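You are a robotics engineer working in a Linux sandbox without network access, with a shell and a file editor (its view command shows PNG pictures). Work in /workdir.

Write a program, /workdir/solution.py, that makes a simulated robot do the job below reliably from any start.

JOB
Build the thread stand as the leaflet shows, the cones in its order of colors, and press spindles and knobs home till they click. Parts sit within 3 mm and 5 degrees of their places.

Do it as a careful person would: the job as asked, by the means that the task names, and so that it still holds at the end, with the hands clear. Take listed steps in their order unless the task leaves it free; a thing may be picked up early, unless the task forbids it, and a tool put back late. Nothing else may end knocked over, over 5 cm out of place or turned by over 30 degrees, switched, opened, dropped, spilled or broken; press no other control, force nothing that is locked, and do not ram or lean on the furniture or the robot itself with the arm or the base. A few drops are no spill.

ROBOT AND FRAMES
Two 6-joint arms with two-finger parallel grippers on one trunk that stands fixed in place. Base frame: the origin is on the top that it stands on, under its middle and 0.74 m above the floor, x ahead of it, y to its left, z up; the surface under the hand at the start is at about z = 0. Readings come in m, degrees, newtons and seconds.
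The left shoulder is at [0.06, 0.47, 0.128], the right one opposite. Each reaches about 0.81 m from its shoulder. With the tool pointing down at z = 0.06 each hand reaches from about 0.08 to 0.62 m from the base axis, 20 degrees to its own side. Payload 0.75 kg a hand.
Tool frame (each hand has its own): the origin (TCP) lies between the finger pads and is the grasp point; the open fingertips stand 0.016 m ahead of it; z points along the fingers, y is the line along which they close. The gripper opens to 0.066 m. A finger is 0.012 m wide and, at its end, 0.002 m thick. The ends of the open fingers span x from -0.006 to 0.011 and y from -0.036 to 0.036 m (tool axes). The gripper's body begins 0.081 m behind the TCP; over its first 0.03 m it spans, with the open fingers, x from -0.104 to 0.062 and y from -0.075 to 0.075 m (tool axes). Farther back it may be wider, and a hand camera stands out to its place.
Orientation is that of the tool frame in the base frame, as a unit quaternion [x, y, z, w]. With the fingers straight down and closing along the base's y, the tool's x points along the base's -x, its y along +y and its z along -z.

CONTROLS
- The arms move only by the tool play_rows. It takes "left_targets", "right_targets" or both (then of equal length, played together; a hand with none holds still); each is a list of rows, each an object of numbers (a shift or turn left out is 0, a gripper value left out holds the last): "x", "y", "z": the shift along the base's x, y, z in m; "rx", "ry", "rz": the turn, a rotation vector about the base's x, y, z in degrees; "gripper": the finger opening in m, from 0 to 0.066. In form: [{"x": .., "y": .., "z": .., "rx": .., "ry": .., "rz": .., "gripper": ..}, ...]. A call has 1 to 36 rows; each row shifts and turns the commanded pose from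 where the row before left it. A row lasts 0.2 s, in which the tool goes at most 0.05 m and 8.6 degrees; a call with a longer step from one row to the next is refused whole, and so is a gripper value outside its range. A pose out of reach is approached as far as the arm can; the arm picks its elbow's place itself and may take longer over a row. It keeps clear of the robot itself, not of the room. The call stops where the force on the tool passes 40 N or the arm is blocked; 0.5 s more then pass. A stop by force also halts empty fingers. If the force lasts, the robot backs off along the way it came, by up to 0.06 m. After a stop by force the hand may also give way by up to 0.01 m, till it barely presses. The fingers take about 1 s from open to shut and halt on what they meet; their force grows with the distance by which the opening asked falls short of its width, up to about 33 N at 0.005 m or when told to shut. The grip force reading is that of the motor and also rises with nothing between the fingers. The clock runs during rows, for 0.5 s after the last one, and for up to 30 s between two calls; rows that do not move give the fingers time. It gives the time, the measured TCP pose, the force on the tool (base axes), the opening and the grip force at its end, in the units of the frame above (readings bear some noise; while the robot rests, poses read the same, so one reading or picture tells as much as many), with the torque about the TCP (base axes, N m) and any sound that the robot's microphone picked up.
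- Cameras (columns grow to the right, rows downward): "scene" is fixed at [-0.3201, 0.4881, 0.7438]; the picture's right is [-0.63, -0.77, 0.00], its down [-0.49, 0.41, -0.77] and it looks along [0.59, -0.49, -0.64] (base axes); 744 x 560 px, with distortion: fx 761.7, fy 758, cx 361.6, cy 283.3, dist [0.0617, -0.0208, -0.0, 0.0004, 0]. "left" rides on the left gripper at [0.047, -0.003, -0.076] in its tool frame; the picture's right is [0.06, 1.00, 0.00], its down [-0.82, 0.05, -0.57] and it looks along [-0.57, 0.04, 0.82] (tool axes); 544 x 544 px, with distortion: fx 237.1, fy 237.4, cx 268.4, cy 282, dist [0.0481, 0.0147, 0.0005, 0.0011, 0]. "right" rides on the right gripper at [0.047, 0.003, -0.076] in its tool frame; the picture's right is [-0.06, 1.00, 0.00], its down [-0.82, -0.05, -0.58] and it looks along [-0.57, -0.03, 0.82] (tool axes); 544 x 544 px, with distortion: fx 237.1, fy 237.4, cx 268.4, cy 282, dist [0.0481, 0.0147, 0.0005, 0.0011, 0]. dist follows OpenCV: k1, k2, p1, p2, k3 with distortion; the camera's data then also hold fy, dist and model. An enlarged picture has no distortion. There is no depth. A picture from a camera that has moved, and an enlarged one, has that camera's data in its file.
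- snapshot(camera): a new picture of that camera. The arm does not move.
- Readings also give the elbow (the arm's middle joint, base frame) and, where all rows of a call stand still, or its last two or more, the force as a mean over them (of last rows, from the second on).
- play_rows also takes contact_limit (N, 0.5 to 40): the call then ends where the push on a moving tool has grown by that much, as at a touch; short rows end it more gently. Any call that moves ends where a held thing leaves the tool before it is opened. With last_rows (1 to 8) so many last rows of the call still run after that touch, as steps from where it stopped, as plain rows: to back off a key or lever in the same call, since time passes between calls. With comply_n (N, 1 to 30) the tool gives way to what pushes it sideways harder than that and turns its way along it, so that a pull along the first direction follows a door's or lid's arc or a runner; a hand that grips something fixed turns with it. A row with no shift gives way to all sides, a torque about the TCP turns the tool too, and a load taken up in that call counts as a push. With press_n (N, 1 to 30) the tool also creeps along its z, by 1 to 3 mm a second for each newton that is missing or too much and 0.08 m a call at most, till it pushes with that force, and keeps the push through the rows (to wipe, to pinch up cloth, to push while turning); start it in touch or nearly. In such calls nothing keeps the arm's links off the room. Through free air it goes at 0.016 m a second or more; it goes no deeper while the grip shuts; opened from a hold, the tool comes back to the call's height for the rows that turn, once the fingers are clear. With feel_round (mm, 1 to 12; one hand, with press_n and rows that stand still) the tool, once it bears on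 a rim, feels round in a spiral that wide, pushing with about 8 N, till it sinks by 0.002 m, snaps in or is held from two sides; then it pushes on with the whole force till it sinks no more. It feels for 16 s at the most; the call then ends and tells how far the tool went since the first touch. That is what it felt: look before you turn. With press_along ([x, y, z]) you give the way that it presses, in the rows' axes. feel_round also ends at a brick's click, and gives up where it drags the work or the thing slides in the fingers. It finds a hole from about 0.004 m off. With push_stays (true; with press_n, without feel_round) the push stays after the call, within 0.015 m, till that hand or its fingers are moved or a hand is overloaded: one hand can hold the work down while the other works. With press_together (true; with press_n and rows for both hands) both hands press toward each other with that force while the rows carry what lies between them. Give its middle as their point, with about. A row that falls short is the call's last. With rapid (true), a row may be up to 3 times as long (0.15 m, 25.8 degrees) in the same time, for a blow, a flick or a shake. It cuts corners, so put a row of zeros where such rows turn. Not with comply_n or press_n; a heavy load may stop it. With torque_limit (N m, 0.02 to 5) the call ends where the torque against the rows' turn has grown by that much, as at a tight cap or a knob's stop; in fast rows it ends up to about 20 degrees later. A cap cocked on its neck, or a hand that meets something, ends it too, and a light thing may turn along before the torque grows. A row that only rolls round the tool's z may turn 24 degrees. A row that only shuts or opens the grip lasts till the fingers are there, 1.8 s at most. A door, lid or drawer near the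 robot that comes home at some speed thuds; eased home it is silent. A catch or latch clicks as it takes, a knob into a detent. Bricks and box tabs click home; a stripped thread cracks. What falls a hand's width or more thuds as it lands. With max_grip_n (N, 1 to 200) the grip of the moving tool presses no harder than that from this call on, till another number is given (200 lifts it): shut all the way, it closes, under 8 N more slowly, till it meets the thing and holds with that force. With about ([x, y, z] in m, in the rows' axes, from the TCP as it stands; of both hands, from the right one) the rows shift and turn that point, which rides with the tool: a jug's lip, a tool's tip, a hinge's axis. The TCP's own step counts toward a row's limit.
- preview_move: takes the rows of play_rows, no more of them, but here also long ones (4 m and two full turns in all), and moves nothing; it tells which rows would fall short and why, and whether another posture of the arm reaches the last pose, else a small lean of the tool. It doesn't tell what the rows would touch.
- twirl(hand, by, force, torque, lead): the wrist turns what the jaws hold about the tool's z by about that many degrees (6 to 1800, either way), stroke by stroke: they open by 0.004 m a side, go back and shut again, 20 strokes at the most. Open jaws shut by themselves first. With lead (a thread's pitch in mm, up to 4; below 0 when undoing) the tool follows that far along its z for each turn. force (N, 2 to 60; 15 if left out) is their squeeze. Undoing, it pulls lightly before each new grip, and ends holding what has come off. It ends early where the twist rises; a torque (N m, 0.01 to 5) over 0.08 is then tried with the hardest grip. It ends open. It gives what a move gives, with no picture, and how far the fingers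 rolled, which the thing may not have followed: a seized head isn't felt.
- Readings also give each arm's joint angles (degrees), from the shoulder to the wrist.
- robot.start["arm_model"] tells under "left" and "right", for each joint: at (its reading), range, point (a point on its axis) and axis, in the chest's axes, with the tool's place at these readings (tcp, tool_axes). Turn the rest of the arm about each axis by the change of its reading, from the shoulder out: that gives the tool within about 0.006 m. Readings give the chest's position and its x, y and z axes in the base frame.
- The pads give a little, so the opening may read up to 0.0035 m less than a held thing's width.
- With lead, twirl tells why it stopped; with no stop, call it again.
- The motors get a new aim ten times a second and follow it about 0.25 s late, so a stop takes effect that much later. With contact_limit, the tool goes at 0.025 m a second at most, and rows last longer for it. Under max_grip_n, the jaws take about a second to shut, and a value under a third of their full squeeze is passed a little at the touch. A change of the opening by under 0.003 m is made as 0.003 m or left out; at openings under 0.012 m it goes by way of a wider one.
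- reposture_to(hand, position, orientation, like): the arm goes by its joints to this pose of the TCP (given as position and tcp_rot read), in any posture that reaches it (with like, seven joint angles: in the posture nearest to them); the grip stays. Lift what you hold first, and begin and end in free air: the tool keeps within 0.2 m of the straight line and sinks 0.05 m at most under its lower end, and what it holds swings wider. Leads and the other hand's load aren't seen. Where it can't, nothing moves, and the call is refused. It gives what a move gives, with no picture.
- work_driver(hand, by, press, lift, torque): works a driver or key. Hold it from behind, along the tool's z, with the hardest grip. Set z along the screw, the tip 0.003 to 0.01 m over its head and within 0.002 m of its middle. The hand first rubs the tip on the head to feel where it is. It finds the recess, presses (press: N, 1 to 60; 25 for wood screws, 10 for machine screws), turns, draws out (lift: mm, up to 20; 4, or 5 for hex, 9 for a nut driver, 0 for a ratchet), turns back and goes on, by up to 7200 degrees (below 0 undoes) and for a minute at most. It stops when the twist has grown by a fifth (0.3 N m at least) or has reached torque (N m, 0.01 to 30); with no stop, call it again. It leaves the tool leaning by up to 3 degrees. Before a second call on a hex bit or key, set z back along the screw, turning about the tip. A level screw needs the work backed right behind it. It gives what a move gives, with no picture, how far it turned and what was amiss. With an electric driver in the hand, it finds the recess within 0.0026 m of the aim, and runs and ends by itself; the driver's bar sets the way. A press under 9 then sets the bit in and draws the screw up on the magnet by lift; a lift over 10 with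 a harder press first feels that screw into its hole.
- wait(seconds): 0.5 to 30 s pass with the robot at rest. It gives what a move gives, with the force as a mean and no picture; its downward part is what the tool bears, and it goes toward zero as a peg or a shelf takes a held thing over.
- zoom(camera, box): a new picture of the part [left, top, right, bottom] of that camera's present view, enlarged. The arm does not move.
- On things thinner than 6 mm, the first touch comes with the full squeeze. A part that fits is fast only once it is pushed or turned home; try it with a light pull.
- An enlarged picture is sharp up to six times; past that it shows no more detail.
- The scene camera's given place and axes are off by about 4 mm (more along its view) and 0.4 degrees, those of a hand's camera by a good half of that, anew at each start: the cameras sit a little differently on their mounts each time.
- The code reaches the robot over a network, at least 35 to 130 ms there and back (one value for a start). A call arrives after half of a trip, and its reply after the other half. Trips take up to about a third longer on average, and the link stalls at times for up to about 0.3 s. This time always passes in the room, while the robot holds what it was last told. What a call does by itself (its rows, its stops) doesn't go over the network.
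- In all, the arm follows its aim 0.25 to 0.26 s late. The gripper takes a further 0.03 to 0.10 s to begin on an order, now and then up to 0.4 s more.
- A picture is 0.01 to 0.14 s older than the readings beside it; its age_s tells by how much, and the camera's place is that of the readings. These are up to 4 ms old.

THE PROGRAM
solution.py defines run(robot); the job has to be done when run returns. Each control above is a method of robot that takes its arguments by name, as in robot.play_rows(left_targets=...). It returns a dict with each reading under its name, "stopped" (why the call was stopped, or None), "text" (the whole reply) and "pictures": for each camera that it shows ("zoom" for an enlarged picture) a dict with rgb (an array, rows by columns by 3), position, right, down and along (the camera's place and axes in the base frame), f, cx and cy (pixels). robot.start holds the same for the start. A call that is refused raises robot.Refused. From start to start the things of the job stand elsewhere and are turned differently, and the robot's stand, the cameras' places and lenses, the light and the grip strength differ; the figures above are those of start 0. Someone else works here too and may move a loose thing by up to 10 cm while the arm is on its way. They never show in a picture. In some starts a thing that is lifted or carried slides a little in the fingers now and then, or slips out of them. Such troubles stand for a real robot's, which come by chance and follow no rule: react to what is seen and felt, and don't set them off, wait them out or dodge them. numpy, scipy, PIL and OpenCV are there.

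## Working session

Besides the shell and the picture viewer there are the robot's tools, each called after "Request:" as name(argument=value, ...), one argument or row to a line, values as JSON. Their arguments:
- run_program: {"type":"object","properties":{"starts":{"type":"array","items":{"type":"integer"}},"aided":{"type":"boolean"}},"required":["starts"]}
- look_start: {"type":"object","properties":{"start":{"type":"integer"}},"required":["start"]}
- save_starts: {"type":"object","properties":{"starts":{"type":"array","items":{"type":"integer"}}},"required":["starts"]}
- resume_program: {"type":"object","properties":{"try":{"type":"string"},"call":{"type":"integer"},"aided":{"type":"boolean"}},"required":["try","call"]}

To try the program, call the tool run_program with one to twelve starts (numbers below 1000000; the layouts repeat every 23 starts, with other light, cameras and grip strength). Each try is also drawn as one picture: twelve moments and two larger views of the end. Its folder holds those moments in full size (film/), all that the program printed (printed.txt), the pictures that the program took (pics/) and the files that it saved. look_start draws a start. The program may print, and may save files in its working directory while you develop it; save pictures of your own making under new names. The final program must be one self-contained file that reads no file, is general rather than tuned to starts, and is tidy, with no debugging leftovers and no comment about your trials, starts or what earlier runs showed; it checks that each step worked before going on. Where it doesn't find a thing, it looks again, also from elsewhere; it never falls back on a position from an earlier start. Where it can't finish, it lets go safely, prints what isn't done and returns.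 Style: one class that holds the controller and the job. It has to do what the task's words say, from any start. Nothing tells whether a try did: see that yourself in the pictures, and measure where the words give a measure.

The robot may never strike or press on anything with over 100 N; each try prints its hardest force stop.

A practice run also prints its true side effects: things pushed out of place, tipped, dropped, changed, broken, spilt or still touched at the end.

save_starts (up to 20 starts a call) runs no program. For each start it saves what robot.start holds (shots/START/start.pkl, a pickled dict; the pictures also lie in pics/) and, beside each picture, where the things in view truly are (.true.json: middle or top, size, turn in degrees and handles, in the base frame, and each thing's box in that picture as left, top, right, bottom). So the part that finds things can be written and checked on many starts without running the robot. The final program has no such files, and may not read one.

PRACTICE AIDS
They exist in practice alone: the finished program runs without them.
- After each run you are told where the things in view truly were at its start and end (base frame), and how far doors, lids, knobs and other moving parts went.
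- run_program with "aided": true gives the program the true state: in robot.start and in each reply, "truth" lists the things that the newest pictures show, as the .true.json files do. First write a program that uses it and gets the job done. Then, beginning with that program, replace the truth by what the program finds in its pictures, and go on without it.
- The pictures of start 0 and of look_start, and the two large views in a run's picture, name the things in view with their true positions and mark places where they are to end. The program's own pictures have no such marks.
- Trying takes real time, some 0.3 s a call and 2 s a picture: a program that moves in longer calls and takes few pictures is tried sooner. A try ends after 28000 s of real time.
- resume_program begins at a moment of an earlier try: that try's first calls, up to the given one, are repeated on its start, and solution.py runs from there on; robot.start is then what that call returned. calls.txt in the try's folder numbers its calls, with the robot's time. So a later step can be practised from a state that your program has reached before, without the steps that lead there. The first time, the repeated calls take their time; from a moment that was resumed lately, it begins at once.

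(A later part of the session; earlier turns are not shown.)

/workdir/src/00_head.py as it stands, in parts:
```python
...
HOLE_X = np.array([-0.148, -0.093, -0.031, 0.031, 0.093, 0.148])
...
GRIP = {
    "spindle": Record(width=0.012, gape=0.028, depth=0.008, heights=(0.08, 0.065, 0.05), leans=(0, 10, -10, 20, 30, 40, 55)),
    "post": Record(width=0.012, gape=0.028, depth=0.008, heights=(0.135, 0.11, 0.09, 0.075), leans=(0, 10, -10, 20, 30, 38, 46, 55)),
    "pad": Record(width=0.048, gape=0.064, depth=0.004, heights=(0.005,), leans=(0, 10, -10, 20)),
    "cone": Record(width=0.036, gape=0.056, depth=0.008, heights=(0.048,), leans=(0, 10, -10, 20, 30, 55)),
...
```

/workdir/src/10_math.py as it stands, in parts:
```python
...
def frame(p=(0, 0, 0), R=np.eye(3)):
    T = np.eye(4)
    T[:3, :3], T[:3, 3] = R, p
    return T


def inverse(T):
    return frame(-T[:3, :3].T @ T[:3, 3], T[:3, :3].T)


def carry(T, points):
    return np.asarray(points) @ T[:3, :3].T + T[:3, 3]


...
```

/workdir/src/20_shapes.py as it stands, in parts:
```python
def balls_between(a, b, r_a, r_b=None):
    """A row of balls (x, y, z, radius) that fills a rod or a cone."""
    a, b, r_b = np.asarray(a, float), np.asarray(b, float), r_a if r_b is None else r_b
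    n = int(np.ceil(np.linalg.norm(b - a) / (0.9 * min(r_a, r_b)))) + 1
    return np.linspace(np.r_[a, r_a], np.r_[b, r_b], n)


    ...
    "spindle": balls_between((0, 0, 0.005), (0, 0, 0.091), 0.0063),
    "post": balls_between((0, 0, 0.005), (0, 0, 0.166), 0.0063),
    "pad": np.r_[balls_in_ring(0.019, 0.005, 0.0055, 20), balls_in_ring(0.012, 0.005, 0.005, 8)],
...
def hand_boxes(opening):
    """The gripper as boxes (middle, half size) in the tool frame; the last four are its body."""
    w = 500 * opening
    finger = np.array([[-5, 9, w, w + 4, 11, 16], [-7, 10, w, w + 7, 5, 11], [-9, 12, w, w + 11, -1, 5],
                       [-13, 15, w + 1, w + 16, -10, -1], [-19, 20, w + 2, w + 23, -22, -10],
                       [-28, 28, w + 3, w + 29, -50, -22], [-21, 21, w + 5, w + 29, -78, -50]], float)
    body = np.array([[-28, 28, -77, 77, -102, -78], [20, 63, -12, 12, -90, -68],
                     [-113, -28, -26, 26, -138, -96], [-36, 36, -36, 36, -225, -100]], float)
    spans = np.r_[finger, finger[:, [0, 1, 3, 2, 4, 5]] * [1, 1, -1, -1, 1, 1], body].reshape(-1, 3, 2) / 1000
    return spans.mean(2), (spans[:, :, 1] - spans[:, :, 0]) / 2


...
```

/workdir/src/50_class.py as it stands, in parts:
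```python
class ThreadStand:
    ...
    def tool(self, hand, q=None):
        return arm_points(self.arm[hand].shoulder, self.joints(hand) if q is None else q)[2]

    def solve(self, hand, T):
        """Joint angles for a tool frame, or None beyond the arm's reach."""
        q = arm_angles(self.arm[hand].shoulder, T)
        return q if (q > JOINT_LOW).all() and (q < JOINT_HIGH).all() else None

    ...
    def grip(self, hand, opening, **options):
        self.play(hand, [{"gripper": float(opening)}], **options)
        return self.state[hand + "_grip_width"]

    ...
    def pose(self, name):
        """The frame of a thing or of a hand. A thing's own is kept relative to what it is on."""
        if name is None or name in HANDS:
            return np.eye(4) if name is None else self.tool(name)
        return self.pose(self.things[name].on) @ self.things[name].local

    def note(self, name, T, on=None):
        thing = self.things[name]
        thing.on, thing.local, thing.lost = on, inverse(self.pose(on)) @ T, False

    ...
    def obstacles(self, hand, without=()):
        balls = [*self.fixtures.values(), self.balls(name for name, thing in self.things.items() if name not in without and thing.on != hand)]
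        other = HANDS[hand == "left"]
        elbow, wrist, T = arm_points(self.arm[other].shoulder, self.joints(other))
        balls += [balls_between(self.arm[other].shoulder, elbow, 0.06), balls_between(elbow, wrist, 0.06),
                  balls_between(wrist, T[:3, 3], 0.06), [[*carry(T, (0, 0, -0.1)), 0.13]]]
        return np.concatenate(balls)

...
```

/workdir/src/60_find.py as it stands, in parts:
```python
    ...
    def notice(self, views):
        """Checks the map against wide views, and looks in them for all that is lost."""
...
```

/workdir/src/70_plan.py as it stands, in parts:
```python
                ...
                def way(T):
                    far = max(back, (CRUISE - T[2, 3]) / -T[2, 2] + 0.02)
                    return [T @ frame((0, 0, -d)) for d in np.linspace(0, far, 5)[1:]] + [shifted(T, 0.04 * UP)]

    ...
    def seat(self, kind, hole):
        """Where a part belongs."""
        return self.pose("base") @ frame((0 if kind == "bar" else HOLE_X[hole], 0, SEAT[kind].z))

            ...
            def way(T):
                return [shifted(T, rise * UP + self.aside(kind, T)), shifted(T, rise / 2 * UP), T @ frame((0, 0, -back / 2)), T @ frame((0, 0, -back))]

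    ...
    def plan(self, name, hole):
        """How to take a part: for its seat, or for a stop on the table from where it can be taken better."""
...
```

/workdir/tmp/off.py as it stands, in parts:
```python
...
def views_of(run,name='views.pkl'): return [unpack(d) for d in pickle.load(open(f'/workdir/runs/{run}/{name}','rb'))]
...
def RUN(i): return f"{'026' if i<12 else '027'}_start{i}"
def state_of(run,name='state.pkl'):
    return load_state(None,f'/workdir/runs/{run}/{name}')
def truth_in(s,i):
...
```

```bash
cd /workdir && cat src/60_find.py src/70_plan.py; cat exp/dev.py exp/t4.py exp/t5.py tmp/off.py tmp/planall.py
```

```text
    # ---- Finding things

    def gone(self, name, view):
        """Whether the view shows bare table where the map has the thing."""
        points = self.balls([name])[:, :3]
        shown = in_sight(view, points, self.screen(name))
        return shown.mean() > 0.3 and sample(coloured(view, "table"), project(view, points[shown]), cv2.INTER_NEAREST).mean() > 0.5

    def guesses(self, name, views):
        """Poses at which the views show the thing's colour and the map has nothing of that colour."""
        thing = self.things[name]
        known = self.balls(n for n, other in self.things.items() if not other.lost and (other.colour == thing.colour or n == "leaflet"))
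        for view in views:
            coloured(view, thing.colour)
        views = [masked(view, known) for view in views]
        if thing.kind == "pad":
            return [shifted(T, -0.01 * UP) for T in flat_shapes(views, "dark", 0.01, 0.024, [0], 0.45)]
        if thing.kind in TURNED:
            z, least, most = {"cone": (0.035, 4e-4, 9e-3), "knob": (0.01, 1e-4, 1.5e-3)}[thing.kind]
            points = [(-rays(view, pixel)[2], on_level(view, pixel, z)) for view in views for pixel in blobs(view, thing.colour, z, least, most)]
            return [frame(p - z * UP) for _, p in sorted(points, key=lambda p: -p[0])]
        z, half, origin = {"base": (BASE_TOP, (0.168, 0.042), (0, 0.006, 0)), "rack": (RACK_TOP, (0.067, 0.0445), (0, 0, -RACK_TOP)),
                           "bar": (REST_TOP + 0.009, (0.16, 0.011), (0, 0, -0.009))}[thing.kind]
        shapes = flat_shapes(views, thing.colour, z, half, np.radians(np.arange(0, 180, 3)), 0.35)
        return [T @ frame(R=turn_z(a)) @ frame(origin) for T in shapes for a in ((0, np.pi) if name == "base" else (0,))]

    def spot(self, name, views):
        """Looks for a lost thing in wide views and notes where it is."""
        kind, screen, fits = self.things[name].kind, self.screen(name), []
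        for T in self.guesses(name, views)[:6]:
            points = carry(T, BALLS[kind][:, :3])
            best = sorted(views, key=lambda v: -in_sight(v, points, screen).mean() * unit(v.pose[:3, 3] - T[:3, 3])[2])[:2]
            spread = (0.008, 0.008, 0.001, 0, 0, 0 if kind in TURNED else 0.04)
            fits += [fit_pose([view], kind, T, spread, (0.008, 0.004, 0.002, 0.001), screen=screen) for view in best]
            if max(fit.share * (fit.count > 40) for fit in fits) > 0.8:
                break
        fit = max(fits, key=lambda f: f.share * (f.count > 25), default=None)
        if fit and fit.share > {"knob": 0.3, "pad": 0.4, "cone": 0.5}.get(kind, 0.65) and fit.count > 25:
            self.note(name, fit.pose)
            if name == "bar" and self.things["rest"].lost:
                self.note("rest", shifted(fit.pose, -fit.pose[2, 3] * UP))
            if name == "rack":
                self.stock_rack(views)

    def stock_rack(self, views):
        """Tells posts from spindles: a post is dull at the height of a spindle's bright top."""
        rods = [name for name, thing in self.things.items() if thing.kind in ("post", "spindle")]
        if all(self.things[name].local is None for name in rods):
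            feet = carry(self.pose("rack"), [(x, y, RACK_FLOOR) for x, y in RACK_HOLES])
            tops, bright, looks = feet + 0.096 * UP, np.zeros(6), np.full(6, 0.01)
            for view in views:
                weight = in_sight(view, tops) * unit(view.pose[:3, 3] - tops)[:, 2] ** 4
                bright, looks = bright + weight * sample(coloured(view, "pale"), project(view, tops)), looks + weight
            for name, k in zip(rods, np.argsort(-bright / looks)):
                self.note(name, frame(feet[k]), "rack")

    def notice(self, views):
        """Checks the map against wide views, and looks in them for all that is lost."""
        if self.things["leaflet"].lost:
            leaflet = max(filter(None, map(spot_leaflet, views)), key=lambda found: found.share, default=None)
            if leaflet:
                self.note("leaflet", leaflet.pose)
                self.order = leaflet.order
        for name, thing in self.things.items():
            if thing.colour and thing.on is None:
                thing.lost = thing.lost or any(self.gone(name, view) for view in views)
        for name, thing in self.things.items():
            if thing.colour and thing.lost:
                self.spot(name, views)

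    def outlook(self, hand, goal):
        """A wide view from a tool frame, or None if the hand cannot get there."""
        try:
            self.park(HANDS[hand == "left"])
            self.travel(hand, goal, opening=None if self.held(hand) else OPEN, rest=2)
        except RuntimeError:
            return None
        return self.look(hand)

    def missing(self):
        return [name for name, thing in self.things.items() if thing.lost and name != "rest"]

    def survey(self):
        """Looks over the whole table with both hands."""
        views = [self.outlook(hand, frame((x, SIDE[hand] * y, 0.28), tool_axes(0, np.radians(lean)))) for hand in HANDS[::-1] for x, y, lean in OUTLOOKS]
        self.notice([view for view in views if view])
        self.search()

    def search(self):
        """Looks from place after place, nearest to where it was last seen first, till nothing is lost."""
        places = [(x, y, heading) for x in (0.06, 0.17, 0.28, 0.39, 0.5) for y, heading in ((-0.42, 0.3), (-0.28, -0.5), (-0.12, 0.6), (0.0, 0.0), (0.12, -0.6), (0.28, 0.5), (0.42, -0.3))]
        while self.missing() and places:
            thing = self.missing()[0]
            if self.things[thing].local is not None:
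                last = self.pose(thing)[:2, 3]
                places.sort(key=lambda place: np.linalg.norm(place[:2] - last))
            x, y, heading = places.pop(0)
            hand = HANDS[y < 0]
            for lean in (0, 0.25, 0.5):
                R = tool_axes(heading, lean)
                T = frame((x, y, 0.26) - 0.15 * R[:, 2] * (1, 1, 0), R)
                if self.strain(hand, T) < 4 and not self.held(hand):
                    view = self.outlook(hand, T)
                    self.notice([view] if view else [])
                    break

    # ---- Planning grips

    def strain(self, hand, T):
        """How awkward a tool frame is for the arm; infinite out of reach."""
        q = self.solve(hand, T)
        if q is None or q[2] < np.radians(34):
            return np.inf
        q = np.degrees(q)
        return (max(58 - q[2], q[2] - 145, 0) / 13) ** 2 + (q[3] / 70) ** 2 + (q[5] / 150) ** 2 + (max(35 - q[4], q[4] - 108, 0) / 12) ** 2

    @staticmethod
    def backing(kind, hold):
        """How far the tool must go back along its fingers for them to be clear of the thing."""
        return next((d for d in np.arange(0.015, 0.14, 0.005) if gap_to_boxes(hand_boxes(0), frame((0, 0, -d)), carry_balls(hold, BALLS[kind])) > 0.008), 0.14)

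    def stance(self, hand, frames, way, opening, without, floor=0.0):
        """The cost and frame of the best of the tool frames; way(T) gives the other frames that the tool must pass."""
        balls, boxes = self.obstacles(hand, without), hand_boxes(opening)
        best = np.inf, None
        for strain, T in sorted(((self.strain(hand, T) + self.luck.random() * self.unrest, T) for T in frames), key=lambda pair: pair[0]):
            if strain >= best[0]:
                break
            passed = [T, *way(T)]
            strain = (strain + max(self.strain(hand, P) for P in passed)) / 2
            gap = 0.02
            for P in passed if strain < best[0] else ():
                gap = min(gap, self.gap(hand, self.solve(hand, P), balls, boxes, floor=floor))
                if gap < 0.003:
                    break
            cost = strain + ((0.02 - gap) / 0.009) ** 2
            if gap >= 0.003 and cost < best[0]:
                best = cost, T
        return best

    @staticmethod
    def turnings(kind):
        return [frame(R=turn_z(a)) for a in np.radians(np.arange(0, 360, 180 if kind == "bar" else 12))]

    def grasps(self, hand, name, pose):
        """The ways to take a thing that lies at the pose, one for each lean and height, the plain ones first."""
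        kind = self.things[name].kind
        grip, boxes, rest = GRIP[kind], hand_boxes(GRIP[kind].width), carry_balls(pose, BALLS[kind])
        floor = max(0.0, (rest[:, 2] - rest[:, 3]).min() - 0.005 * (kind == "bar"))
        for lean in np.radians(grip.leans):
            for height in grip.heights:
                R = tool_axes(0, lean)
                G = frame(height * UP - R @ (TIP - grip.depth * UP), R)
                foot = carry(inverse(G @ self.arm[hand].mount), (0, 0, 0))
                if unit(foot)[2] < 0.72 or gap_to_boxes([b[-4:] for b in boxes], G, BALLS[kind]) < 0.005:
                    continue
                frames = [T for T in (pose @ Z @ G for Z in self.turnings(kind)) if abs(T[2, 1]) < 0.1 and T[2, 2] < -0.55]
                frames = [shifted(T, max(0, floor + 0.001 - undersides(boxes, T)[0]) * UP) for T in frames]
                back = self.backing(kind, inverse(G))

                def way(T):
                    far = max(back, (CRUISE - T[2, 3]) / -T[2, 2] + 0.02)
                    return [T @ frame((0, 0, -d)) for d in np.linspace(0, far, 5)[1:]] + [shifted(T, 0.04 * UP)]

                cost, T = self.stance(hand, frames, way, grip.gape, (name,))
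                if T is not None:
                    yield Record(hand=hand, name=name, cost=cost + (lean / (0.3 if kind == "pad" else 0.45)) ** 2, tool=T,
                                 hold=inverse(T) @ pose, watch=way(T)[3], back=back)
                    break

    def seat(self, kind, hole):
        """Where a part belongs."""
        return self.pose("base") @ frame((0 if kind == "bar" else HOLE_X[hole], 0, SEAT[kind].z))

    @staticmethod
    def aside(kind, T):
        """The shift that takes a held part out of the camera's line of sight to what is under it."""
        return (GRIP[kind].width / 2 + 0.005) * unit(np.cross(T[:3, 1], UP)) * (kind != "bar")

    def seating(self, hand, name, hold, hole):
        """The best way to seat a part that is held so; a ring may be let go a little above its seat."""
        kind = self.things[name].kind
        seat, back, best = self.seat(kind, hole), self.backing(kind, hold), Record(cost=np.inf)
        for drop in (0, 0.008, 0.016, 0.024) if kind in ("pad", "cone") else (0,):
            rise = SEAT[kind].slide + 0.02 - drop

            def way(T):
                return [shifted(T, rise * UP + self.aside(kind, T)), shifted(T, rise / 2 * UP), T @ frame((0, 0, -back / 2)), T @ frame((0, 0, -back))]

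            if drop / 0.008 < best.cost:
                frames = [shifted(seat @ Z @ inverse(hold), drop * UP) for Z in self.turnings(kind)]
                cost, T = self.stance(hand, frames, way, GRIP[kind].width + 0.012, (name, "base"), BASE_TOP)
                if cost + drop / 0.008 < best.cost:
                    best = Record(cost=cost + drop / 0.008, tool=T, hover=way(T)[0], drop=drop)
        return best

    def setting(self, hand, name, hold, pose):
        """The best way to set a thing that is held so down on the table at the pose."""
        kind = self.things[name].kind
        back = self.backing(kind, hold)

        def way(T):
            return [shifted(T, CRUISE * UP), shifted(T, CRUISE / 2 * UP), T @ frame((0, 0, -back))]

        frames = [pose @ Z @ inverse(hold) for Z in self.turnings(kind)]
        cost, T = self.stance(hand, [T for T in frames if T[2, 2] < -0.55], way, GRIP[kind].width + 0.012, (name,))
        return Record(cost=cost, tool=T, pose=pose)

    def direct(self, name, pose, hole, grasps=None):
        """The cheapest grasp with which a part at the pose can be seated at once, or None."""
        best = None
        for grasp in sorted(grasps or (g for hand in HANDS for g in self.grasps(hand, name, pose)), key=lambda g: g.cost):
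            if best is None or grasp.cost < best.total:
                grasp.total = grasp.cost + self.seating(grasp.hand, name, grasp.hold, hole).cost
                if grasp.total < (best.total if best else np.inf):
                    best = grasp
        return best and Record(**vars(best), stop=None)

    def free_spots(self, name, hands):
        """Bare places on the table, the roomiest and nearest to those hands first."""
        spots = np.array([(x, y, 0.02) for x in np.arange(0.05, 0.46, 0.01) for y in np.arange(-0.36, 0.361, 0.01)])
        balls = np.concatenate([*self.fixtures.values(), self.balls(n for n in self.things if n != name)])
        room = np.array([(np.linalg.norm(balls[:, :3] - spot, axis=1) - balls[:, 3]).min() for spot in spots]) - GRIP[self.things[name].kind].width / 2
        far = np.max([np.abs(np.linalg.norm(spots - self.arm[hand].shoulder, axis=1) - 0.38) for hand in hands], 0)
        cost = np.where(room > 0.015, (np.maximum(far - 0.1, 0) / 0.05) ** 2 + (np.maximum(0.06 - room, 0) / 0.02) ** 2, np.inf)
        for _ in range(6):
            if np.isfinite(cost.min()):
                spot = spots[cost.argmin()]
                cost[np.linalg.norm(spots - spot, axis=1) < 0.04] = np.inf
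                yield spot * (1, 1, 0)

    def plan(self, name, hole):
        """How to take a part: for its seat, or for a stop on the table from where it can be taken better."""
        pose = self.pose(name)
        grasps = sorted((g for hand in HANDS for g in self.grasps(hand, name, pose)), key=lambda g: g.cost)
        best = self.direct(name, pose, hole, grasps) if grasps else None
        if self.things[name].kind in ("pad", "cone", "knob") and grasps and (best is None or best.total > grasps[0].cost + 4):
            hands = {grasps[0].hand, HANDS[bool(self.seat("pad", hole)[1, 3] < 0)]}
            for spot in self.free_spots(name, hands):
                then = self.direct(name, frame(spot), hole)
                for grasp in grasps[:4] if then else ():
                    stop = self.setting(grasp.hand, name, grasp.hold, frame(spot))
                    total = grasp.cost + stop.cost + then.total + 3
                    if total < (best.total if best else np.inf):
                        best = Record(**{**vars(grasp), "total": total}, stop=stop)
        return best


import pickle, time, os
np.set_printoptions(precision=2,suppress=True,linewidth=200)
def pack(v):
    d={k:x for k,x in vars(v).items() if k in ('camera','f','centre','pose','tool','read_joints')}
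    d['png']=cv2.imencode('.png',v.colours.astype(np.uint8))[1].tobytes(); d['free']=cv2.imencode('.png',v.free)[1].tobytes()
    return d
def save_state(s,name):
    d={k:v for k,v in vars(s).items() if k not in('robot',)}
    d['state']={k:v for k,v in s.state.items() if k!='pictures'}
    pickle.dump(d,open(name,'wb'))
def load_state(robot,path):
    s=ThreadStand.__new__(ThreadStand); vars(s).update(pickle.load(open(path,'rb'))); s.robot=robot; s.log=[]
    if not hasattr(s,'things'):
        s.things={name: Record(kind=kind, colour=colour, on=None, local=None, lost=True, seated=False) for name, kind, colour in THINGS}
        s.note('base',s.base); s.order=None; s.clicks=0; s.luck=np.random.default_rng(0); s.unrest=0
    return s
def resume(robot,run,name='state.pkl'):
    s=load_state(robot,f'/workdir/runs/{run}/{name}'); s.state=robot.start; s.views=[]
    for h,a in s.arm.items():
        if not hasattr(a,'command'): s.rebase(h)
    return s
def snap(s,cam,points=None,border=0.1):
    v=s.look(cam,points,border); s.views.append(pack(v)); pickle.dump(s.views,open('views.pkl','wb')); return v
def around(p,r,h=0): return [np.add(p,d) for d in ((r,0,0),(-r,0,0),(0,r,0),(0,-r,0),(r,0,h),(-r,0,h),(0,r,h),(0,-r,h))]
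def info(s,h): 
    st=s.state
    return f"t{st['t']:.1f} p{s.tool(h)[:3,3]*1e3} F{np.array(st[h+'_ft_force'])} w{st[h+'_grip_width']*1e3:.1f} g{st[h+'_finger_force']} stop={st['stopped']}"
def gauge(s,c):
    b=carry(s.base,(0,-.006,0)); a=np.arctan2(b[1],b[0])-np.arctan2(c[1],c[0])
    return lambda *p: turn_z(a)@np.array(p,float)
def fitpart(v,kind,T,spread,reaches=(0.004,0.002,0.001,0.0005),**k):
    return fit_pose(v if isinstance(v,list) else [v],lambda eye:turned_edges(kind,eye),T,spread,reaches,**k)
def extra(s):
    return [l for l in s.state['text'].split('\n') if not l.startswith(('left','right','chest','t:'))]
def run(robot):
    s=resume(robot,'013_start0')
    P=gauge(s,(0.269,0.007)); h='left'
    sp=P(0.222,0.293,0.005)
    v=snap(s,h,around(sp+(0,0,0.02),0.012,0.08))
    f=fitpart(v,'spindle',frame(sp),(0.004,0.004,0.0003,0.01,0.01,0),pivot=(0,0,0.096)); print(f.share,f.pose[:3,3]*1e3)
    S=f.pose
    R=tool_axes(np.radians(-27))
    G=frame(carry(S,(0,0,0.096-0.008))-0.002*R[:,0],R)
    print('settle',s.settle(h,shifted(G,(0,0,0.03)))*1e3,info(s,h))
    s.glide(h,G,0.04,rest=1); print(info(s,h))
    print('settle',s.settle(h,G)*1e3,info(s,h))
    snap(s,h,around(sp+(0,0,0.02),0.012,0.08))
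    s.grip(h,0); print(info(s,h))
    s.play(h,[{}]*3); print(info(s,h))
    inh=inverse(s.tool(h))@S; print(inh[:3,3]*1e3)
    snap(s,h,around(sp+(0,0,0.02),0.012,0.08))
    s.glide(h,shifted(s.tool(h),(0,0,0.03)),0.03); print(info(s,h))
    s.glide(h,shifted(s.tool(h),(0,0,0.10)),0.1,rest=2); print(info(s,h))
    v=snap(s,h,carry(s.tool(h)@inh,around((0,0,0),0.012,0.1)))
    f=fitpart(v,'spindle',inh,(0.003,0.003,0.003,0.03,0.03,0),pivot=(0,0,0.085),carrier=lambda v:v.tool); print(f.share,f.pose[:3,3]*1e3,f.pose[:3,2]*57.3,np.sqrt(np.diag(f.cover))*1e3)
    inh=f.pose
    part=Record(kind='spindle',pose=None,hand=h,in_hand=inh); s.arm[h].held=part
    s.fixtures['rack']=np.concatenate([carry_balls(frame(P(*p)),BALLS[k]) for k,p in (('post',(.281,.314,.005)),('post',(.241,.233,.005)),('spindle',(.261,.274,.005)),('spindle',(.202,.253,.005)),('spindle',(.242,.334,.005)))])
    hole=carry(s.base,(HOLE_X[2],0,0))
    T=frame(hole+(0,0,0.02),turn_z(np.radians(-60)))@inverse(frame(R=turn_z(np.radians(27)))@frame())
    Rt=tool_axes(np.radians(-60)); 
    ax=Rt@inh[:3,2]; Rt=turn(np.cross(ax,UP))@Rt
    T=frame(hole+(0,0,0.02)-Rt@inh[:3,3],Rt)
    s.travel(h,T,rest=2); print(info(s,h))
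    snap(s,h)
    snap(s,h,carry(s.tool(h)@inh,around((0,0,-0.03),0.012,0.13)))
    s.goal=T
    save_state(s,'state.pkl')
def run(robot):
    s=resume(robot,'014_start0'); h='left'; arm=s.arm[h]
    inh=s.arm[h].held.in_hand; foot=inh[:3,3]
    hole=carry(s.base,(HOLE_X[2],0,0))
    def rel(): return (carry(s.tool(h),foot)-hole)*1e3
    G=shifted(s.goal,(0,0,-0.02))
    s.glide(h,shifted(G,(0,0,0.012)),0.04)
    for k in range(4):
        s.steer(h,shifted(G,(0,0,0.006)),foot)
        s.settle(h,shifted(G,(0,0,0.002)),foot); print('settle',rel())
        s.steer(h,shifted(G,(0,0,-0.005)),foot,touching=True); print(rel(),info(s,h))
        if rel()[2]<-2: break
    s.glide(h,shifted(G,(0,0,-0.015)),0.02,touching=True); print(rel(),info(s,h),extra(s))
    s.grip(h,0.024); arm.held=None
    top=hole+(0,0,0.0825); R=tool_axes(np.radians(-60))
    foot=np.array([0.002,0,0.016]); hole=top
    G=frame(top-R@foot,R)
    s.glide(h,shifted(G,(0,0,0.008)),0.05); s.grip(h,0); print(info(s,h))
    s.settle(h,shifted(G,(0,0,0.003)),foot,0.001); print(rel())
    save_state(s,'state.pkl'); print('calls so far')
    snap(s,h,around(top,0.015,-0.08))
    s.steer(h,shifted(G,(0,0,-0.002)),foot,touching=True); print(rel(),info(s,h))
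    q0=s.solve(h,G); log=[]
    for n in (5,10,15,20,24,28,32,35,38,20,0):
        s.drive(h,[q0],rest=1,push=(top,(0,0,-n)))
        q=s.joints(h); T=s.reading(h)
        meas=joint_torques(arm.shoulder,q-arm.zero,T[:3,3],-np.array(s.state[h+'_ft_force']),-np.array(s.state[h+'_moment']))
        lead=arm_angles(arm.shoulder,arm.command)+arm.zero-q-s.sag(h,q)
        print(n,rel(),np.array(s.state[h+'_ft_force']),s.state['stopped'],extra(s),'\n    ',meas,np.degrees(lead),np.degrees(q-q0))
    snap(s,h,around(top,0.015,-0.08))
import sys,pickle,glob,json,re,os; sys.path.insert(0,'/workdir/tmp')
import numpy as np
exec(''.join(open(f).read() for f in sorted(glob.glob('/workdir/src/[0-8]*.py'))))
exec(open('/workdir/exp/dev.py').read())
from truth import truth
from mont import mont
np.set_printoptions(precision=2,suppress=True,linewidth=200)
def loadpic(path):
    j=json.load(open(path[:-4]+'.json')); j={k:(np.array(v,float) if isinstance(v,list) else v) for k,v in j.items()}
    j['rgb']=cv2.imread(path)[:,:,::-1].copy(); return j
class Fake:
    Refused=Exception
    def __init__(s,st): s.start=pickle.load(open(f'/workdir/shots/{st%23}/start.pkl','rb'))
def unpack(d):
    rgb=cv2.imdecode(np.frombuffer(d['png'],np.uint8),1)
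    v=new_view(rgb); v.rgb=rgb; vars(v).update({k:x for k,x in d.items() if k not in('png','free')})
    v.free&=cv2.imdecode(np.frombuffer(d['free'],np.uint8),0)
    return v
def draw(v,T,edges,im=None,col=(255,0,0)):
    im=v.colours.astype(np.uint8) if im is None else im
    if isinstance(edges,str): edges=model_edges(edges,carry(inverse(T),v.pose[:3,3]))
    for p in project(v,carry(T,edges[:,:3])):
        if np.abs(p).max()<2000: cv2.circle(im,(int(p[0]*16),int(p[1]*16)),12,col,-1,cv2.LINE_AA,4)
    return im
def views_of(run,name='views.pkl'): return [unpack(d) for d in pickle.load(open(f'/workdir/runs/{run}/{name}','rb'))]
def show(ims,cols,scale=1,out='/workdir/tmp/m.png'):
    ims=[cv2.resize(np.ascontiguousarray(i[:,:,::-1] if i.ndim==3 else np.dstack([i]*3)).astype(np.uint8),None,fx=scale,fy=scale,interpolation=cv2.INTER_AREA if scale<1 else cv2.INTER_CUBIC) for i in ims]
    h=max(i.shape[0] for i in ims); w=max(i.shape[1] for i in ims); rows=-(-len(ims)//cols)
    M=np.zeros((rows*h,cols*w,3),np.uint8)
    for k,i in enumerate(ims):
        cv2.putText(i,str(k),(3,14),0,0.5,(0,255,255),1); M[k//cols*h:k//cols*h+i.shape[0],k%cols*w:k%cols*w+i.shape[1]]=i
    cv2.imwrite(out,M)
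def RUN(i): return f"{'026' if i<12 else '027'}_start{i}"
def state_of(run,name='state.pkl'):
    return load_state(None,f'/workdir/runs/{run}/{name}')
def truth_in(s,i):
    tr=truth(i%23); c=[t for t in tr if 'base' in t['name']][0]['centre']
    b=carry(s.pose('base'),(0,-.006,0)); a=np.arctan2(b[1],b[0])-np.arctan2(c[1],c[0])
    out=[]
    for t in tr:
        k={'thread stand base':'base','felt pad':'pad','embroidery cone':'cone','thread guide bar':'bar','guide post':'post','spindle':'spindle','post knob':'knob','parts block':'rack'}.get(t['name'],t['name'])
        p=turn_z(a)@t['centre']; p[2]=t['foot_top_z'][0]
        out.append((k,frame(p,turn_z(np.radians(t['yaw'])+a))))
    return out
exec(open('/workdir/tmp/off.py').read())
import time
def desc(s,p,hole):
    if p is None: return 'NONE'
    lean=np.degrees(np.arccos(-p.hold[2,2]))
    d=s.seating(p.hand,p.name,p.hold,hole) if p.stop is None else None
    return f"{p.hand[0].upper()}{lean:.0f}{'>' if p.stop else ''}{'d%.0f'%(d.drop*1e3) if d and d.drop else ''}:{p.total:.0f}"
for i in map(int,sys.argv[1:]):
    vs=views_of(RUN(i))[:10]; s=state_of(RUN(i)); s.notice(vs); t=time.time(); tr=truth_in(s,i)
    bad=[n for n,th in s.things.items() if th.kind=='spindle' and min([np.linalg.norm((T-s.pose(n))[:2,3]) for k,T in tr if k=='spindle'])>.015]
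    out=[]
    y=carry(s.pose('base'),np.c_[HOLE_X,np.zeros((6,2))])[:,1]
    inner=sorted(range(1,5),key=lambda k:y[k]); ends=sorted((0,5),key=lambda k:y[k])
    for kind,holes in (('spindle',inner),('pad',inner[::-1]),('cone',inner),('post',ends),('bar',[0]),('knob',ends[::-1])):
        out.append('|')
        for hole in holes:
            names=[n for n,th in s.things.items() if th.kind==kind and not th.seated and not th.lost and (kind!='cone' or th.colour==s.order[hole-1])]
            if not names: continue
            plans=[p for p in (s.plan(n,hole) for n in names) if p]
            p=min(plans,key=lambda p:p.total,default=None); out.append(desc(s,p,hole)); n=p.name if p else names[0]
            s.note(n,s.seat(kind,hole),'base'); s.things[n].seated=True
    print(i,'%.0fs'%(time.time()-t),bad,' '.join(out),flush=True)
```

View /workdir/start0/pics/000_scene.png

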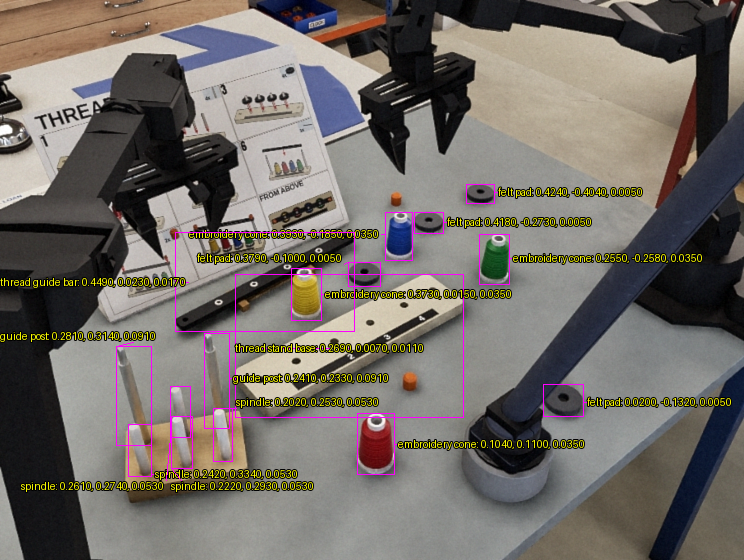

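```bash
cd /workdir && cat tmp/p1.txt tmp/p2.txt; ls runs/028_start0 runs/028_start0/pics | head -30; head -5 runs/028_start0/calls.txt; tail -3 runs/028_start0/calls.txt; du -sh runs; df -h . | tail -1
```

```text
0 20s [] | L30:2 L20:2 L10:0 NONE | L10:2 R0:1 R0:1 R10:1 | R0:0 R0:0 L0:0 L10:0 | L38:3 L0:0 | L20:1 | L0:2 R0:2
1 8s [] | L30:3 L20:3 L10:1 NONE | L20:2 R0:1 R0:0 R0:1 | R20:1 R0:0 L0:1 R20:2 | L38:4 L0:0 | L20:1 | L0:2 R0:2
2 12s [] | L30:2 L20:2 L20:1 NONE | R10d8:3 R0:1 R0:0 R0:1 | L0>:3 L20:1 L10:0 R30:2 | L46:6 L0:0 | R20:2 | L20:3 R0:2
3 9s [] | L30:3 L20:3 L10:1 NONE | R0:1 R0:1 R0:0 R0:1 | R20:1 R0:0 L10:0 L0:0 | R46:5 L0:0 | R10:0 | L0:3 R0:2
4 13s [] | L30:3 L20:2 L10:1 L0:4 | R0:1 R0:1 R0:1 R10d8:2 | L30:4 R0:0 L10:0 R20:1 | R46:4 L0:0 | L20:2 | L30:4 R0:2
5 19s [] | L10:2 L20:3 L10:1 NONE | L10:1 R0:2 R0:1 R10:1 | R0:0 L0:0 L0:0 R30:3 | L20:1 L0:0 | L20:2 | L10:3 R0:2
6 30s [] | L10:3 L10:2 L10:1 L0:3 | R0>:4 R0>:4 R0:2 R0:1 | R10:0 L0:0 R30:3 L0:0 | L20:1 L0:0 | L10:0 | R0>:5 R0:2
7 21s [] | L20:2 L30:3 L20:1 NONE | L20:3 R0:2 R0:1 R0:1 | R0:0 R10:0 L10:0 L0:0 | L38:3 L0:0 | L10:0 | L30:4 R0:2
8 23s [] | L20:2 L20:2 L10:1 NONE | L10:1 R0:2 R0:1 R0:0 | L20:1 R10:0 L0:0 L0:0 | L30:2 L0:0 | R20:1 | R0>:5 R0:2
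9 28s [] | L20:2 L30:3 L10:1 L0:4 | R0>:4 R0:2 R0:1 R0:1 | R0:0 R10:0 L0:0 R30:3 | L30:1 L0:0 | L0:0 | R0>:5 R30:5
10 23s [] | L30:3 L20:3 L10:1 NONE | L0:2 R0:1 R0:1 R0:1 | L30:2 R0:0 L10:0 R30:2 | L38:3 L0:0 | R28:2 | R0>:5 R0:2
11 14s [] | L20:3 L30:3 L10:1 NONE | L20:2 R0:1 R0:0 R0:0 | L30:2 R0:0 L0:0 L0:0 | L38:3 L0:0 | R20:3 | L20:3 R0:2
12 14s [] | L30:2 L20:2 L10:1 NONE | R10d8:3 R0:1 R0:0 R0:0 | L30:3 R0:0 L20:1 | L38:3 L0:0 | L10:0 | L10:5 R0:2
13 18s [] | L20:2 L30:2 L10:0 NONE | R10d8:3 R0:1 R0:1 R0:1 | L20:2 R10:0 L0:0 R30:3 | L38:3 L0:0 | L20:1 | R0>:5 R0:2
14 32s [] | L20:2 L20:3 L10:1 NONE | L20:3 R10>:4 R0:1 R0:1 | L10:0 R20:1 L0:0 L20:1 | L20:1 L0:0 | L10:1 | R0>:5 R0:2
15 24s [] | L30:3 L30:3 L10:1 NONE | L10:1 R0:1 R0:0 R0:0 | L30:2 L20:1 L0:0 R30:3 | L38:3 L0:0 | R10:1 | L30:5 R20:4
16 27s [] | L30:2 L20:2 L10:0 NONE | R0>:4 R0>:4 R0:2 R10:1 | L10:0 L0:0 L30:2 L0:0 | L20:1 L0:0 | L20:1 | L20:3 R50:9
17 24s [] | L30:3 L30:3 L0:2 NONE | R0>:4 R0:2 R0:1 R0:1 | L20:2 L10:0 R20:1 L0:0 | L38:3 L0:0 | R20:2 | R0>:5 R0:3
18 18s ['spindle 4'] | L30:3 L20:1 L10:2 L10:1 | R0:1 R0:1 R0:1 R0:2 | R0:0 R0:0 L10:0 | L46:6 L0:0 | R0:0 | R10>:7 R10:3
19 21s [] | L20:2 L10:3 L10:1 NONE | R0>:4 R0:2 R0:1 R0:1 | L10:0 L0:0 R20:1 L10:0 | L20:1 L0:0 | L0:0 | R0>:5
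20 21s [] | L20:2 L10:2 L10:1 L0:4 | R0>:4 R0:1 R0:0 R0:2 | L10:1 R0:0 L0:0 L10:0 | L30:1 L0:0 | R10:0 | R0>:5 R0:2
21 14s [] | L30:3 L20:2 L10:1 NONE | R10d8:3 R0:1 R0:0 R0:1 | L0>:3 R0:0 L10:0 L0:0 | L46:6 L0:0 | L20:1 | L0:2 R0:2
22 15s [] | L20:2 L30:2 L10:0 NONE | R10d8:4 R0:1 R0:1 R0:0 | L20:1 L0:0 R20:1 L0:0 | L30:1 L0:0 | L20:1 | R10>:5 R0:2
runs/028_start0:
calls.txt
film
film.png
pics
printed.txt
solution.py
state.pkl
views.pkl

runs/028_start0/pics:
096_zoom.json
096_zoom.png
098_zoom.json
098_zoom.png
100_zoom.json
100_zoom.png
103_zoom.json
103_zoom.png
105_zoom.json
105_zoom.png
108_zoom.json
108_zoom.png
110_zoom.json
110_zoom.png
112_zoom.json
112_zoom.png
115_zoom.json
115_zoom.png
117_zoom.json
1 3.6 s play_rows
2 5.8 s play_rows
3 5.9 s zoom
4 8.1 s play_rows
5 8.2 s zoom
109 194.9 s zoom
110 198.0 s play_rows
111 198.1 s zoom
1.1G	runs
/dev/vda        252G  2.6G   79G   4% /
```

```bash
cd /workdir && python3 - <<'E'
import re
def sub(f,a,b,n=1):
    s=open(f).read(); assert a in s,(f,a); open(f,'w').write(s.replace(a,b,n))
sub('src/00_head.py','"spindle": Record(width=0.012, gape=0.028, depth=0.008, heights=(0.08, 0.065, 0.05), leans=(0, 10, -10, 20, 30, 40, 55)),',
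 '"spindle": Record(width=0.012, gape=0.024, depth=0.008, heights=(0.08, 0.09, 0.065), leans=(0, 5, 10, -10, 20, 30, 40, 55)),')
sub('src/00_head.py','"post": Record(width=0.012, gape=0.028,','"post": Record(width=0.012, gape=0.024,')
sub('src/00_head.py','"pad": Record(width=0.048, gape=0.064, depth=0.004, heights=(0.005,)','"pad": Record(width=0.048, gape=0.064, depth=0.003, heights=(0.005,)')
sub('src/20_shapes.py','"post": balls_between((0, 0, 0.005), (0, 0, 0.166), 0.0063),','"post": np.r_[balls_between((0, 0, 0.005), (0, 0, 0.146), 0.0063), balls_between((0, 0, 0.154), (0, 0, 0.167), 0.0043)],')
sub('src/70_plan.py','np.arange(0, 360, 180 if kind == "bar" else 12)','np.arange(0, 360, {"bar": 180, "spindle": 6}.get(kind, 12))')
sub('src/70_plan.py','''                                 hold=inverse(T) @ pose, watch=way(T)[3], back=back)
                    break
''','''                                 hold=inverse(T) @ pose, watch=way(T)[3], back=back)
                    if cost < 2:
                        break
''')
E
cat > tmp/plansp.py <<'E'
exec(open('/workdir/tmp/off.py').read())
import time
for i in map(int,sys.argv[1:]):
    vs=views_of(RUN(i))[:10]; s=state_of(RUN(i)); s.notice(vs); t=time.time(); tr=truth_in(s,i)
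    out=[]
    y=carry(s.pose('base'),np.c_[HOLE_X,np.zeros((6,2))])[:,1]
    inner=sorted(range(1,5),key=lambda k:y[k])
    for hole in inner:
        names=[n for n,th in s.things.items() if th.kind=='spindle' and not th.seated]
        plans=[p for p in (s.plan(n,hole) for n in names) if p]
        p=min(plans,key=lambda p:p.total,default=None); n=p.name if p else names[0]
        if p:
            gap=min(s.gap(p.hand,s.solve(p.hand,T),s.obstacles(p.hand,(n,)),hand_boxes(.024)) for T in (p.tool,p.tool@frame((0,0,-.02))))
            out.append(f"{p.hand[0].upper()}{np.degrees(np.arccos(-p.hold[2,2])):.0f} h{carry(inverse(p.hold),(0.002,0,0.008))[2]*1e3:.0f} g{gap*1e3:.0f}:{p.total:.1f}")
        else: out.append('NONE')
        s.note(n,s.seat('spindle',hole),'base'); s.things[n].seated=True
    print(i,'%.0fs'%(time.time()-t),' | '.join(out),flush=True)
E
export OMP_NUM_THREADS=1 OPENBLAS_NUM_THREADS=1; (python3 tmp/plansp.py $(seq 0 11) > tmp/p1.txt &  python3 tmp/plansp.py $(seq 12 22) > tmp/p2.txt; wait); cat tmp/p1.txt tmp/p2.txt
```

```text
0 10s L20 h90 g12:1.8 | L10 h80 g18:0.2 | L10 h80 g18:0.2 | L0 h90 g4:3.4
1 11s L30 h80 g16:2.5 | L10 h90 g13:1.5 | L10 h80 g14:0.8 | L0 h80 g3:3.8
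2 10s L30 h80 g15:2.3 | L10 h90 g13:1.9 | L10 h80 g18:0.2 | L0 h80 g4:3.4
3 11s L30 h80 g16:2.9 | L20 h90 g13:2.0 | L5 h80 g17:0.7 | NONE
4 11s L30 h80 g16:2.3 | L10 h90 g12:1.7 | L5 h80 g16:0.4 | L0 h90 g3:3.5
5 10s L5 h90 g13:0.9 | L0 h90 g12:0.9 | L10 h80 g17:0.7 | L0 h90 g3:3.4
6 10s L5 h90 g12:1.1 | L0 h90 g12:1.0 | L10 h80 g18:0.5 | L0 h80 g3:3.5
7 9s L20 h90 g12:2.0 | L10 h80 g18:0.3 | L10 h80 g18:0.4 | L0 h90 g4:3.3
8 9s L20 h90 g12:1.7 | L5 h80 g17:0.3 | L5 h80 g17:0.3 | L55 h80 g4:10.2
9 10s L10 h90 g13:1.1 | L0 h90 g12:0.8 | L10 h80 g14:0.8 | L0 h80 g3:3.6
10 10s L20 h80 g12:2.5 | L10 h90 g13:1.4 | L5 h80 g17:0.6 | NONE
11 8s L20 h90 g12:2.2 | L10 h80 g18:0.5 | L5 h80 g13:1.0 | L0 h90 g4:3.2
12 10s L20 h80 g11:2.1 | L10 h90 g13:1.0 | L10 h80 g18:0.4 | L0 h80 g3:3.4
13 9s L20 h90 g12:1.7 | L5 h80 g17:0.3 | L5 h80 g17:0.4 | L55 h80 g4:10.1
14 10s L5 h90 g13:0.7 | L0 h90 g12:0.7 | L10 h80 g14:0.7 | L0 h80 g4:3.4
15 11s L20 h90 g13:2.3 | L10 h90 g13:1.2 | L10 h80 g18:0.6 | L0 h80 g4:3.3
16 10s L5 h90 g13:0.8 | L0 h90 g12:0.7 | L10 h80 g14:0.6 | L0 h90 g3:3.7
17 10s L20 h90 g12:1.9 | L5 h80 g16:0.4 | L5 h80 g13:0.9 | L0 h90 g3:3.5
18 9s L30 h80 g17:2.6 | L20 h80 g18:1.4 | L5 h90 g12:1.5 | L10 h80 g17:1.1
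19 11s L5 h90 g13:0.8 | L0 h90 g12:0.7 | L10 h80 g14:0.9 | L0 h90 g4:3.5
20 10s L10 h90 g13:0.8 | L0 h90 g12:0.8 | L10 h80 g14:0.7 | L0 h80 g3:3.6
21 10s L30 h80 g15:2.7 | L20 h80 g11:2.3 | L10 h80 g14:0.8 | L0 h80 g4:3.4
22 10s L10 h90 g13:1.0 | L0 h90 g12:0.9 | L10 h80 g15:0.7 | L55 h80 g4:10.3
```

```bash
cd /workdir && python3 - <<'E'
import re
def sub(f,a,b,n=1):
    s=open(f).read(); assert a in s,(f,a); open(f,'w').write(s.replace(a,b,n))
sub('src/00_head.py','heights=(0.08, 0.09, 0.065), leans=(0, 5, 10, -10, 20, 30, 40, 55)','heights=(0.08, 0.092, 0.065), leans=(0, -4, 10, -10, 20, 30, 40, 57)')
sub('src/70_plan.py','''                    yield Record(hand=hand, name=name, cost=cost + (lean / (0.3 if kind == "pad" else 0.45)) ** 2, tool=T,
                                 hold=inverse(T) @ pose, watch=way(T)[3], back=back)
''','''                    yield Record(hand=hand, name=name, tool=T, hold=inverse(T) @ pose, watch=way(T)[3], back=back,
                                 cost=cost + (lean / (0.3 if kind == "pad" else 0.45)) ** 2 + (height != grip.heights[0]))
''')
sub('src/70_plan.py','if gap < 0.003:','if gap < 0.002:')
sub('src/70_plan.py','if gap >= 0.003 and','if gap >= 0.002 and')
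sub('src/20_shapes.py','[20, 63, -12, 12, -90, -68]','[20, 63, -12, 12, -90, -70]')
E
export OMP_NUM_THREADS=1 OPENBLAS_NUM_THREADS=1; (python3 tmp/plansp.py $(seq 0 11) > tmp/p1.txt &  python3 tmp/plansp.py $(seq 12 22) > tmp/p2.txt; wait); cat tmp/p1.txt tmp/p2.txt
```

```text
0 10s L20 h80 g11:2.1 | L10 h92 g13:1.7 | L10 h80 g18:0.2 | L0 h80 g4:3.4
1 11s L30 h80 g16:2.5 | L10 h92 g14:2.3 | L10 h80 g14:0.8 | L0 h80 g3:3.7
2 10s L30 h80 g15:2.3 | L20 h80 g10:1.9 | L10 h80 g18:0.2 | L0 h80 g4:3.4
3 10s L30 h80 g16:2.9 | L20 h80 g12:2.1 | L10 h80 g18:0.7 | L0 h80 g3:3.6
4 10s L30 h80 g16:2.3 | L30 h80 g16:1.9 | L10 h80 g19:0.4 | L0 h80 g3:3.5
5 10s L10 h92 g14:1.8 | L0 h92 g13:1.7 | L10 h80 g17:0.7 | L0 h80 g3:3.4
6 10s L10 h92 g13:2.1 | L0 h92 g13:1.9 | L10 h80 g18:0.5 | L0 h80 g3:3.5
7 10s L20 h80 g11:2.4 | L10 h92 g14:1.9 | L10 h80 g13:0.8 | L0 h80 g4:3.3
8 10s L20 h80 g11:2.0 | L10 h92 g13:1.9 | L10 h80 g19:0.4 | L0 h80 g3:3.8
9 10s L10 h92 g13:1.9 | L10 h80 g19:0.4 | L10 h80 g16:0.8 | L0 h80 g3:3.6
10 10s L20 h80 g12:2.5 | L10 h92 g13:2.2 | L10 h80 g19:0.6 | L0 h80 g3:3.6
11 10s L30 h80 g15:2.6 | L10 h92 g14:2.0 | L10 h80 g17:0.8 | L0 h80 g4:3.2
12 10s L20 h80 g11:2.1 | L10 h92 g14:1.9 | L10 h80 g14:0.8 | L0 h80 g3:3.4
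13 10s L20 h80 g12:1.7 | L10 h92 g13:1.9 | L10 h80 g19:0.4 | L0 h80 g3:3.6
14 10s L0 h92 g13:1.7 | L0 h92 g13:1.6 | L10 h80 g14:0.7 | L0 h80 g4:3.4
15 10s L30 h80 g15:2.7 | L10 h92 g14:2.1 | L10 h80 g17:0.7 | L0 h80 g4:3.3
16 10s L10 h92 g14:1.7 | L0 h92 g13:1.6 | L10 h80 g14:0.6 | L0 h80 g3:3.7
17 11s L20 h80 g11:2.4 | L10 h92 g13:1.9 | L10 h80 g13:1.2 | L0 h80 g3:3.5
18 10s L30 h80 g17:2.6 | L20 h80 g18:1.4 | L10 h80 g8:2.1 | L10 h80 g16:1.2
19 11s L0 h92 g13:1.7 | L0 h92 g13:1.6 | L10 h80 g14:0.9 | L0 h80 g4:3.5
20 10s L10 h92 g14:1.7 | L0 h92 g13:1.6 | L10 h80 g14:0.7 | L0 h80 g3:3.6
21 11s L30 h80 g15:2.7 | L20 h80 g11:2.3 | L10 h80 g14:0.8 | L0 h80 g4:3.4
22 10s L20 h80 g11:1.6 | L0 h92 g13:1.7 | L10 h80 g15:0.7 | L0 h80 g3:3.8
```

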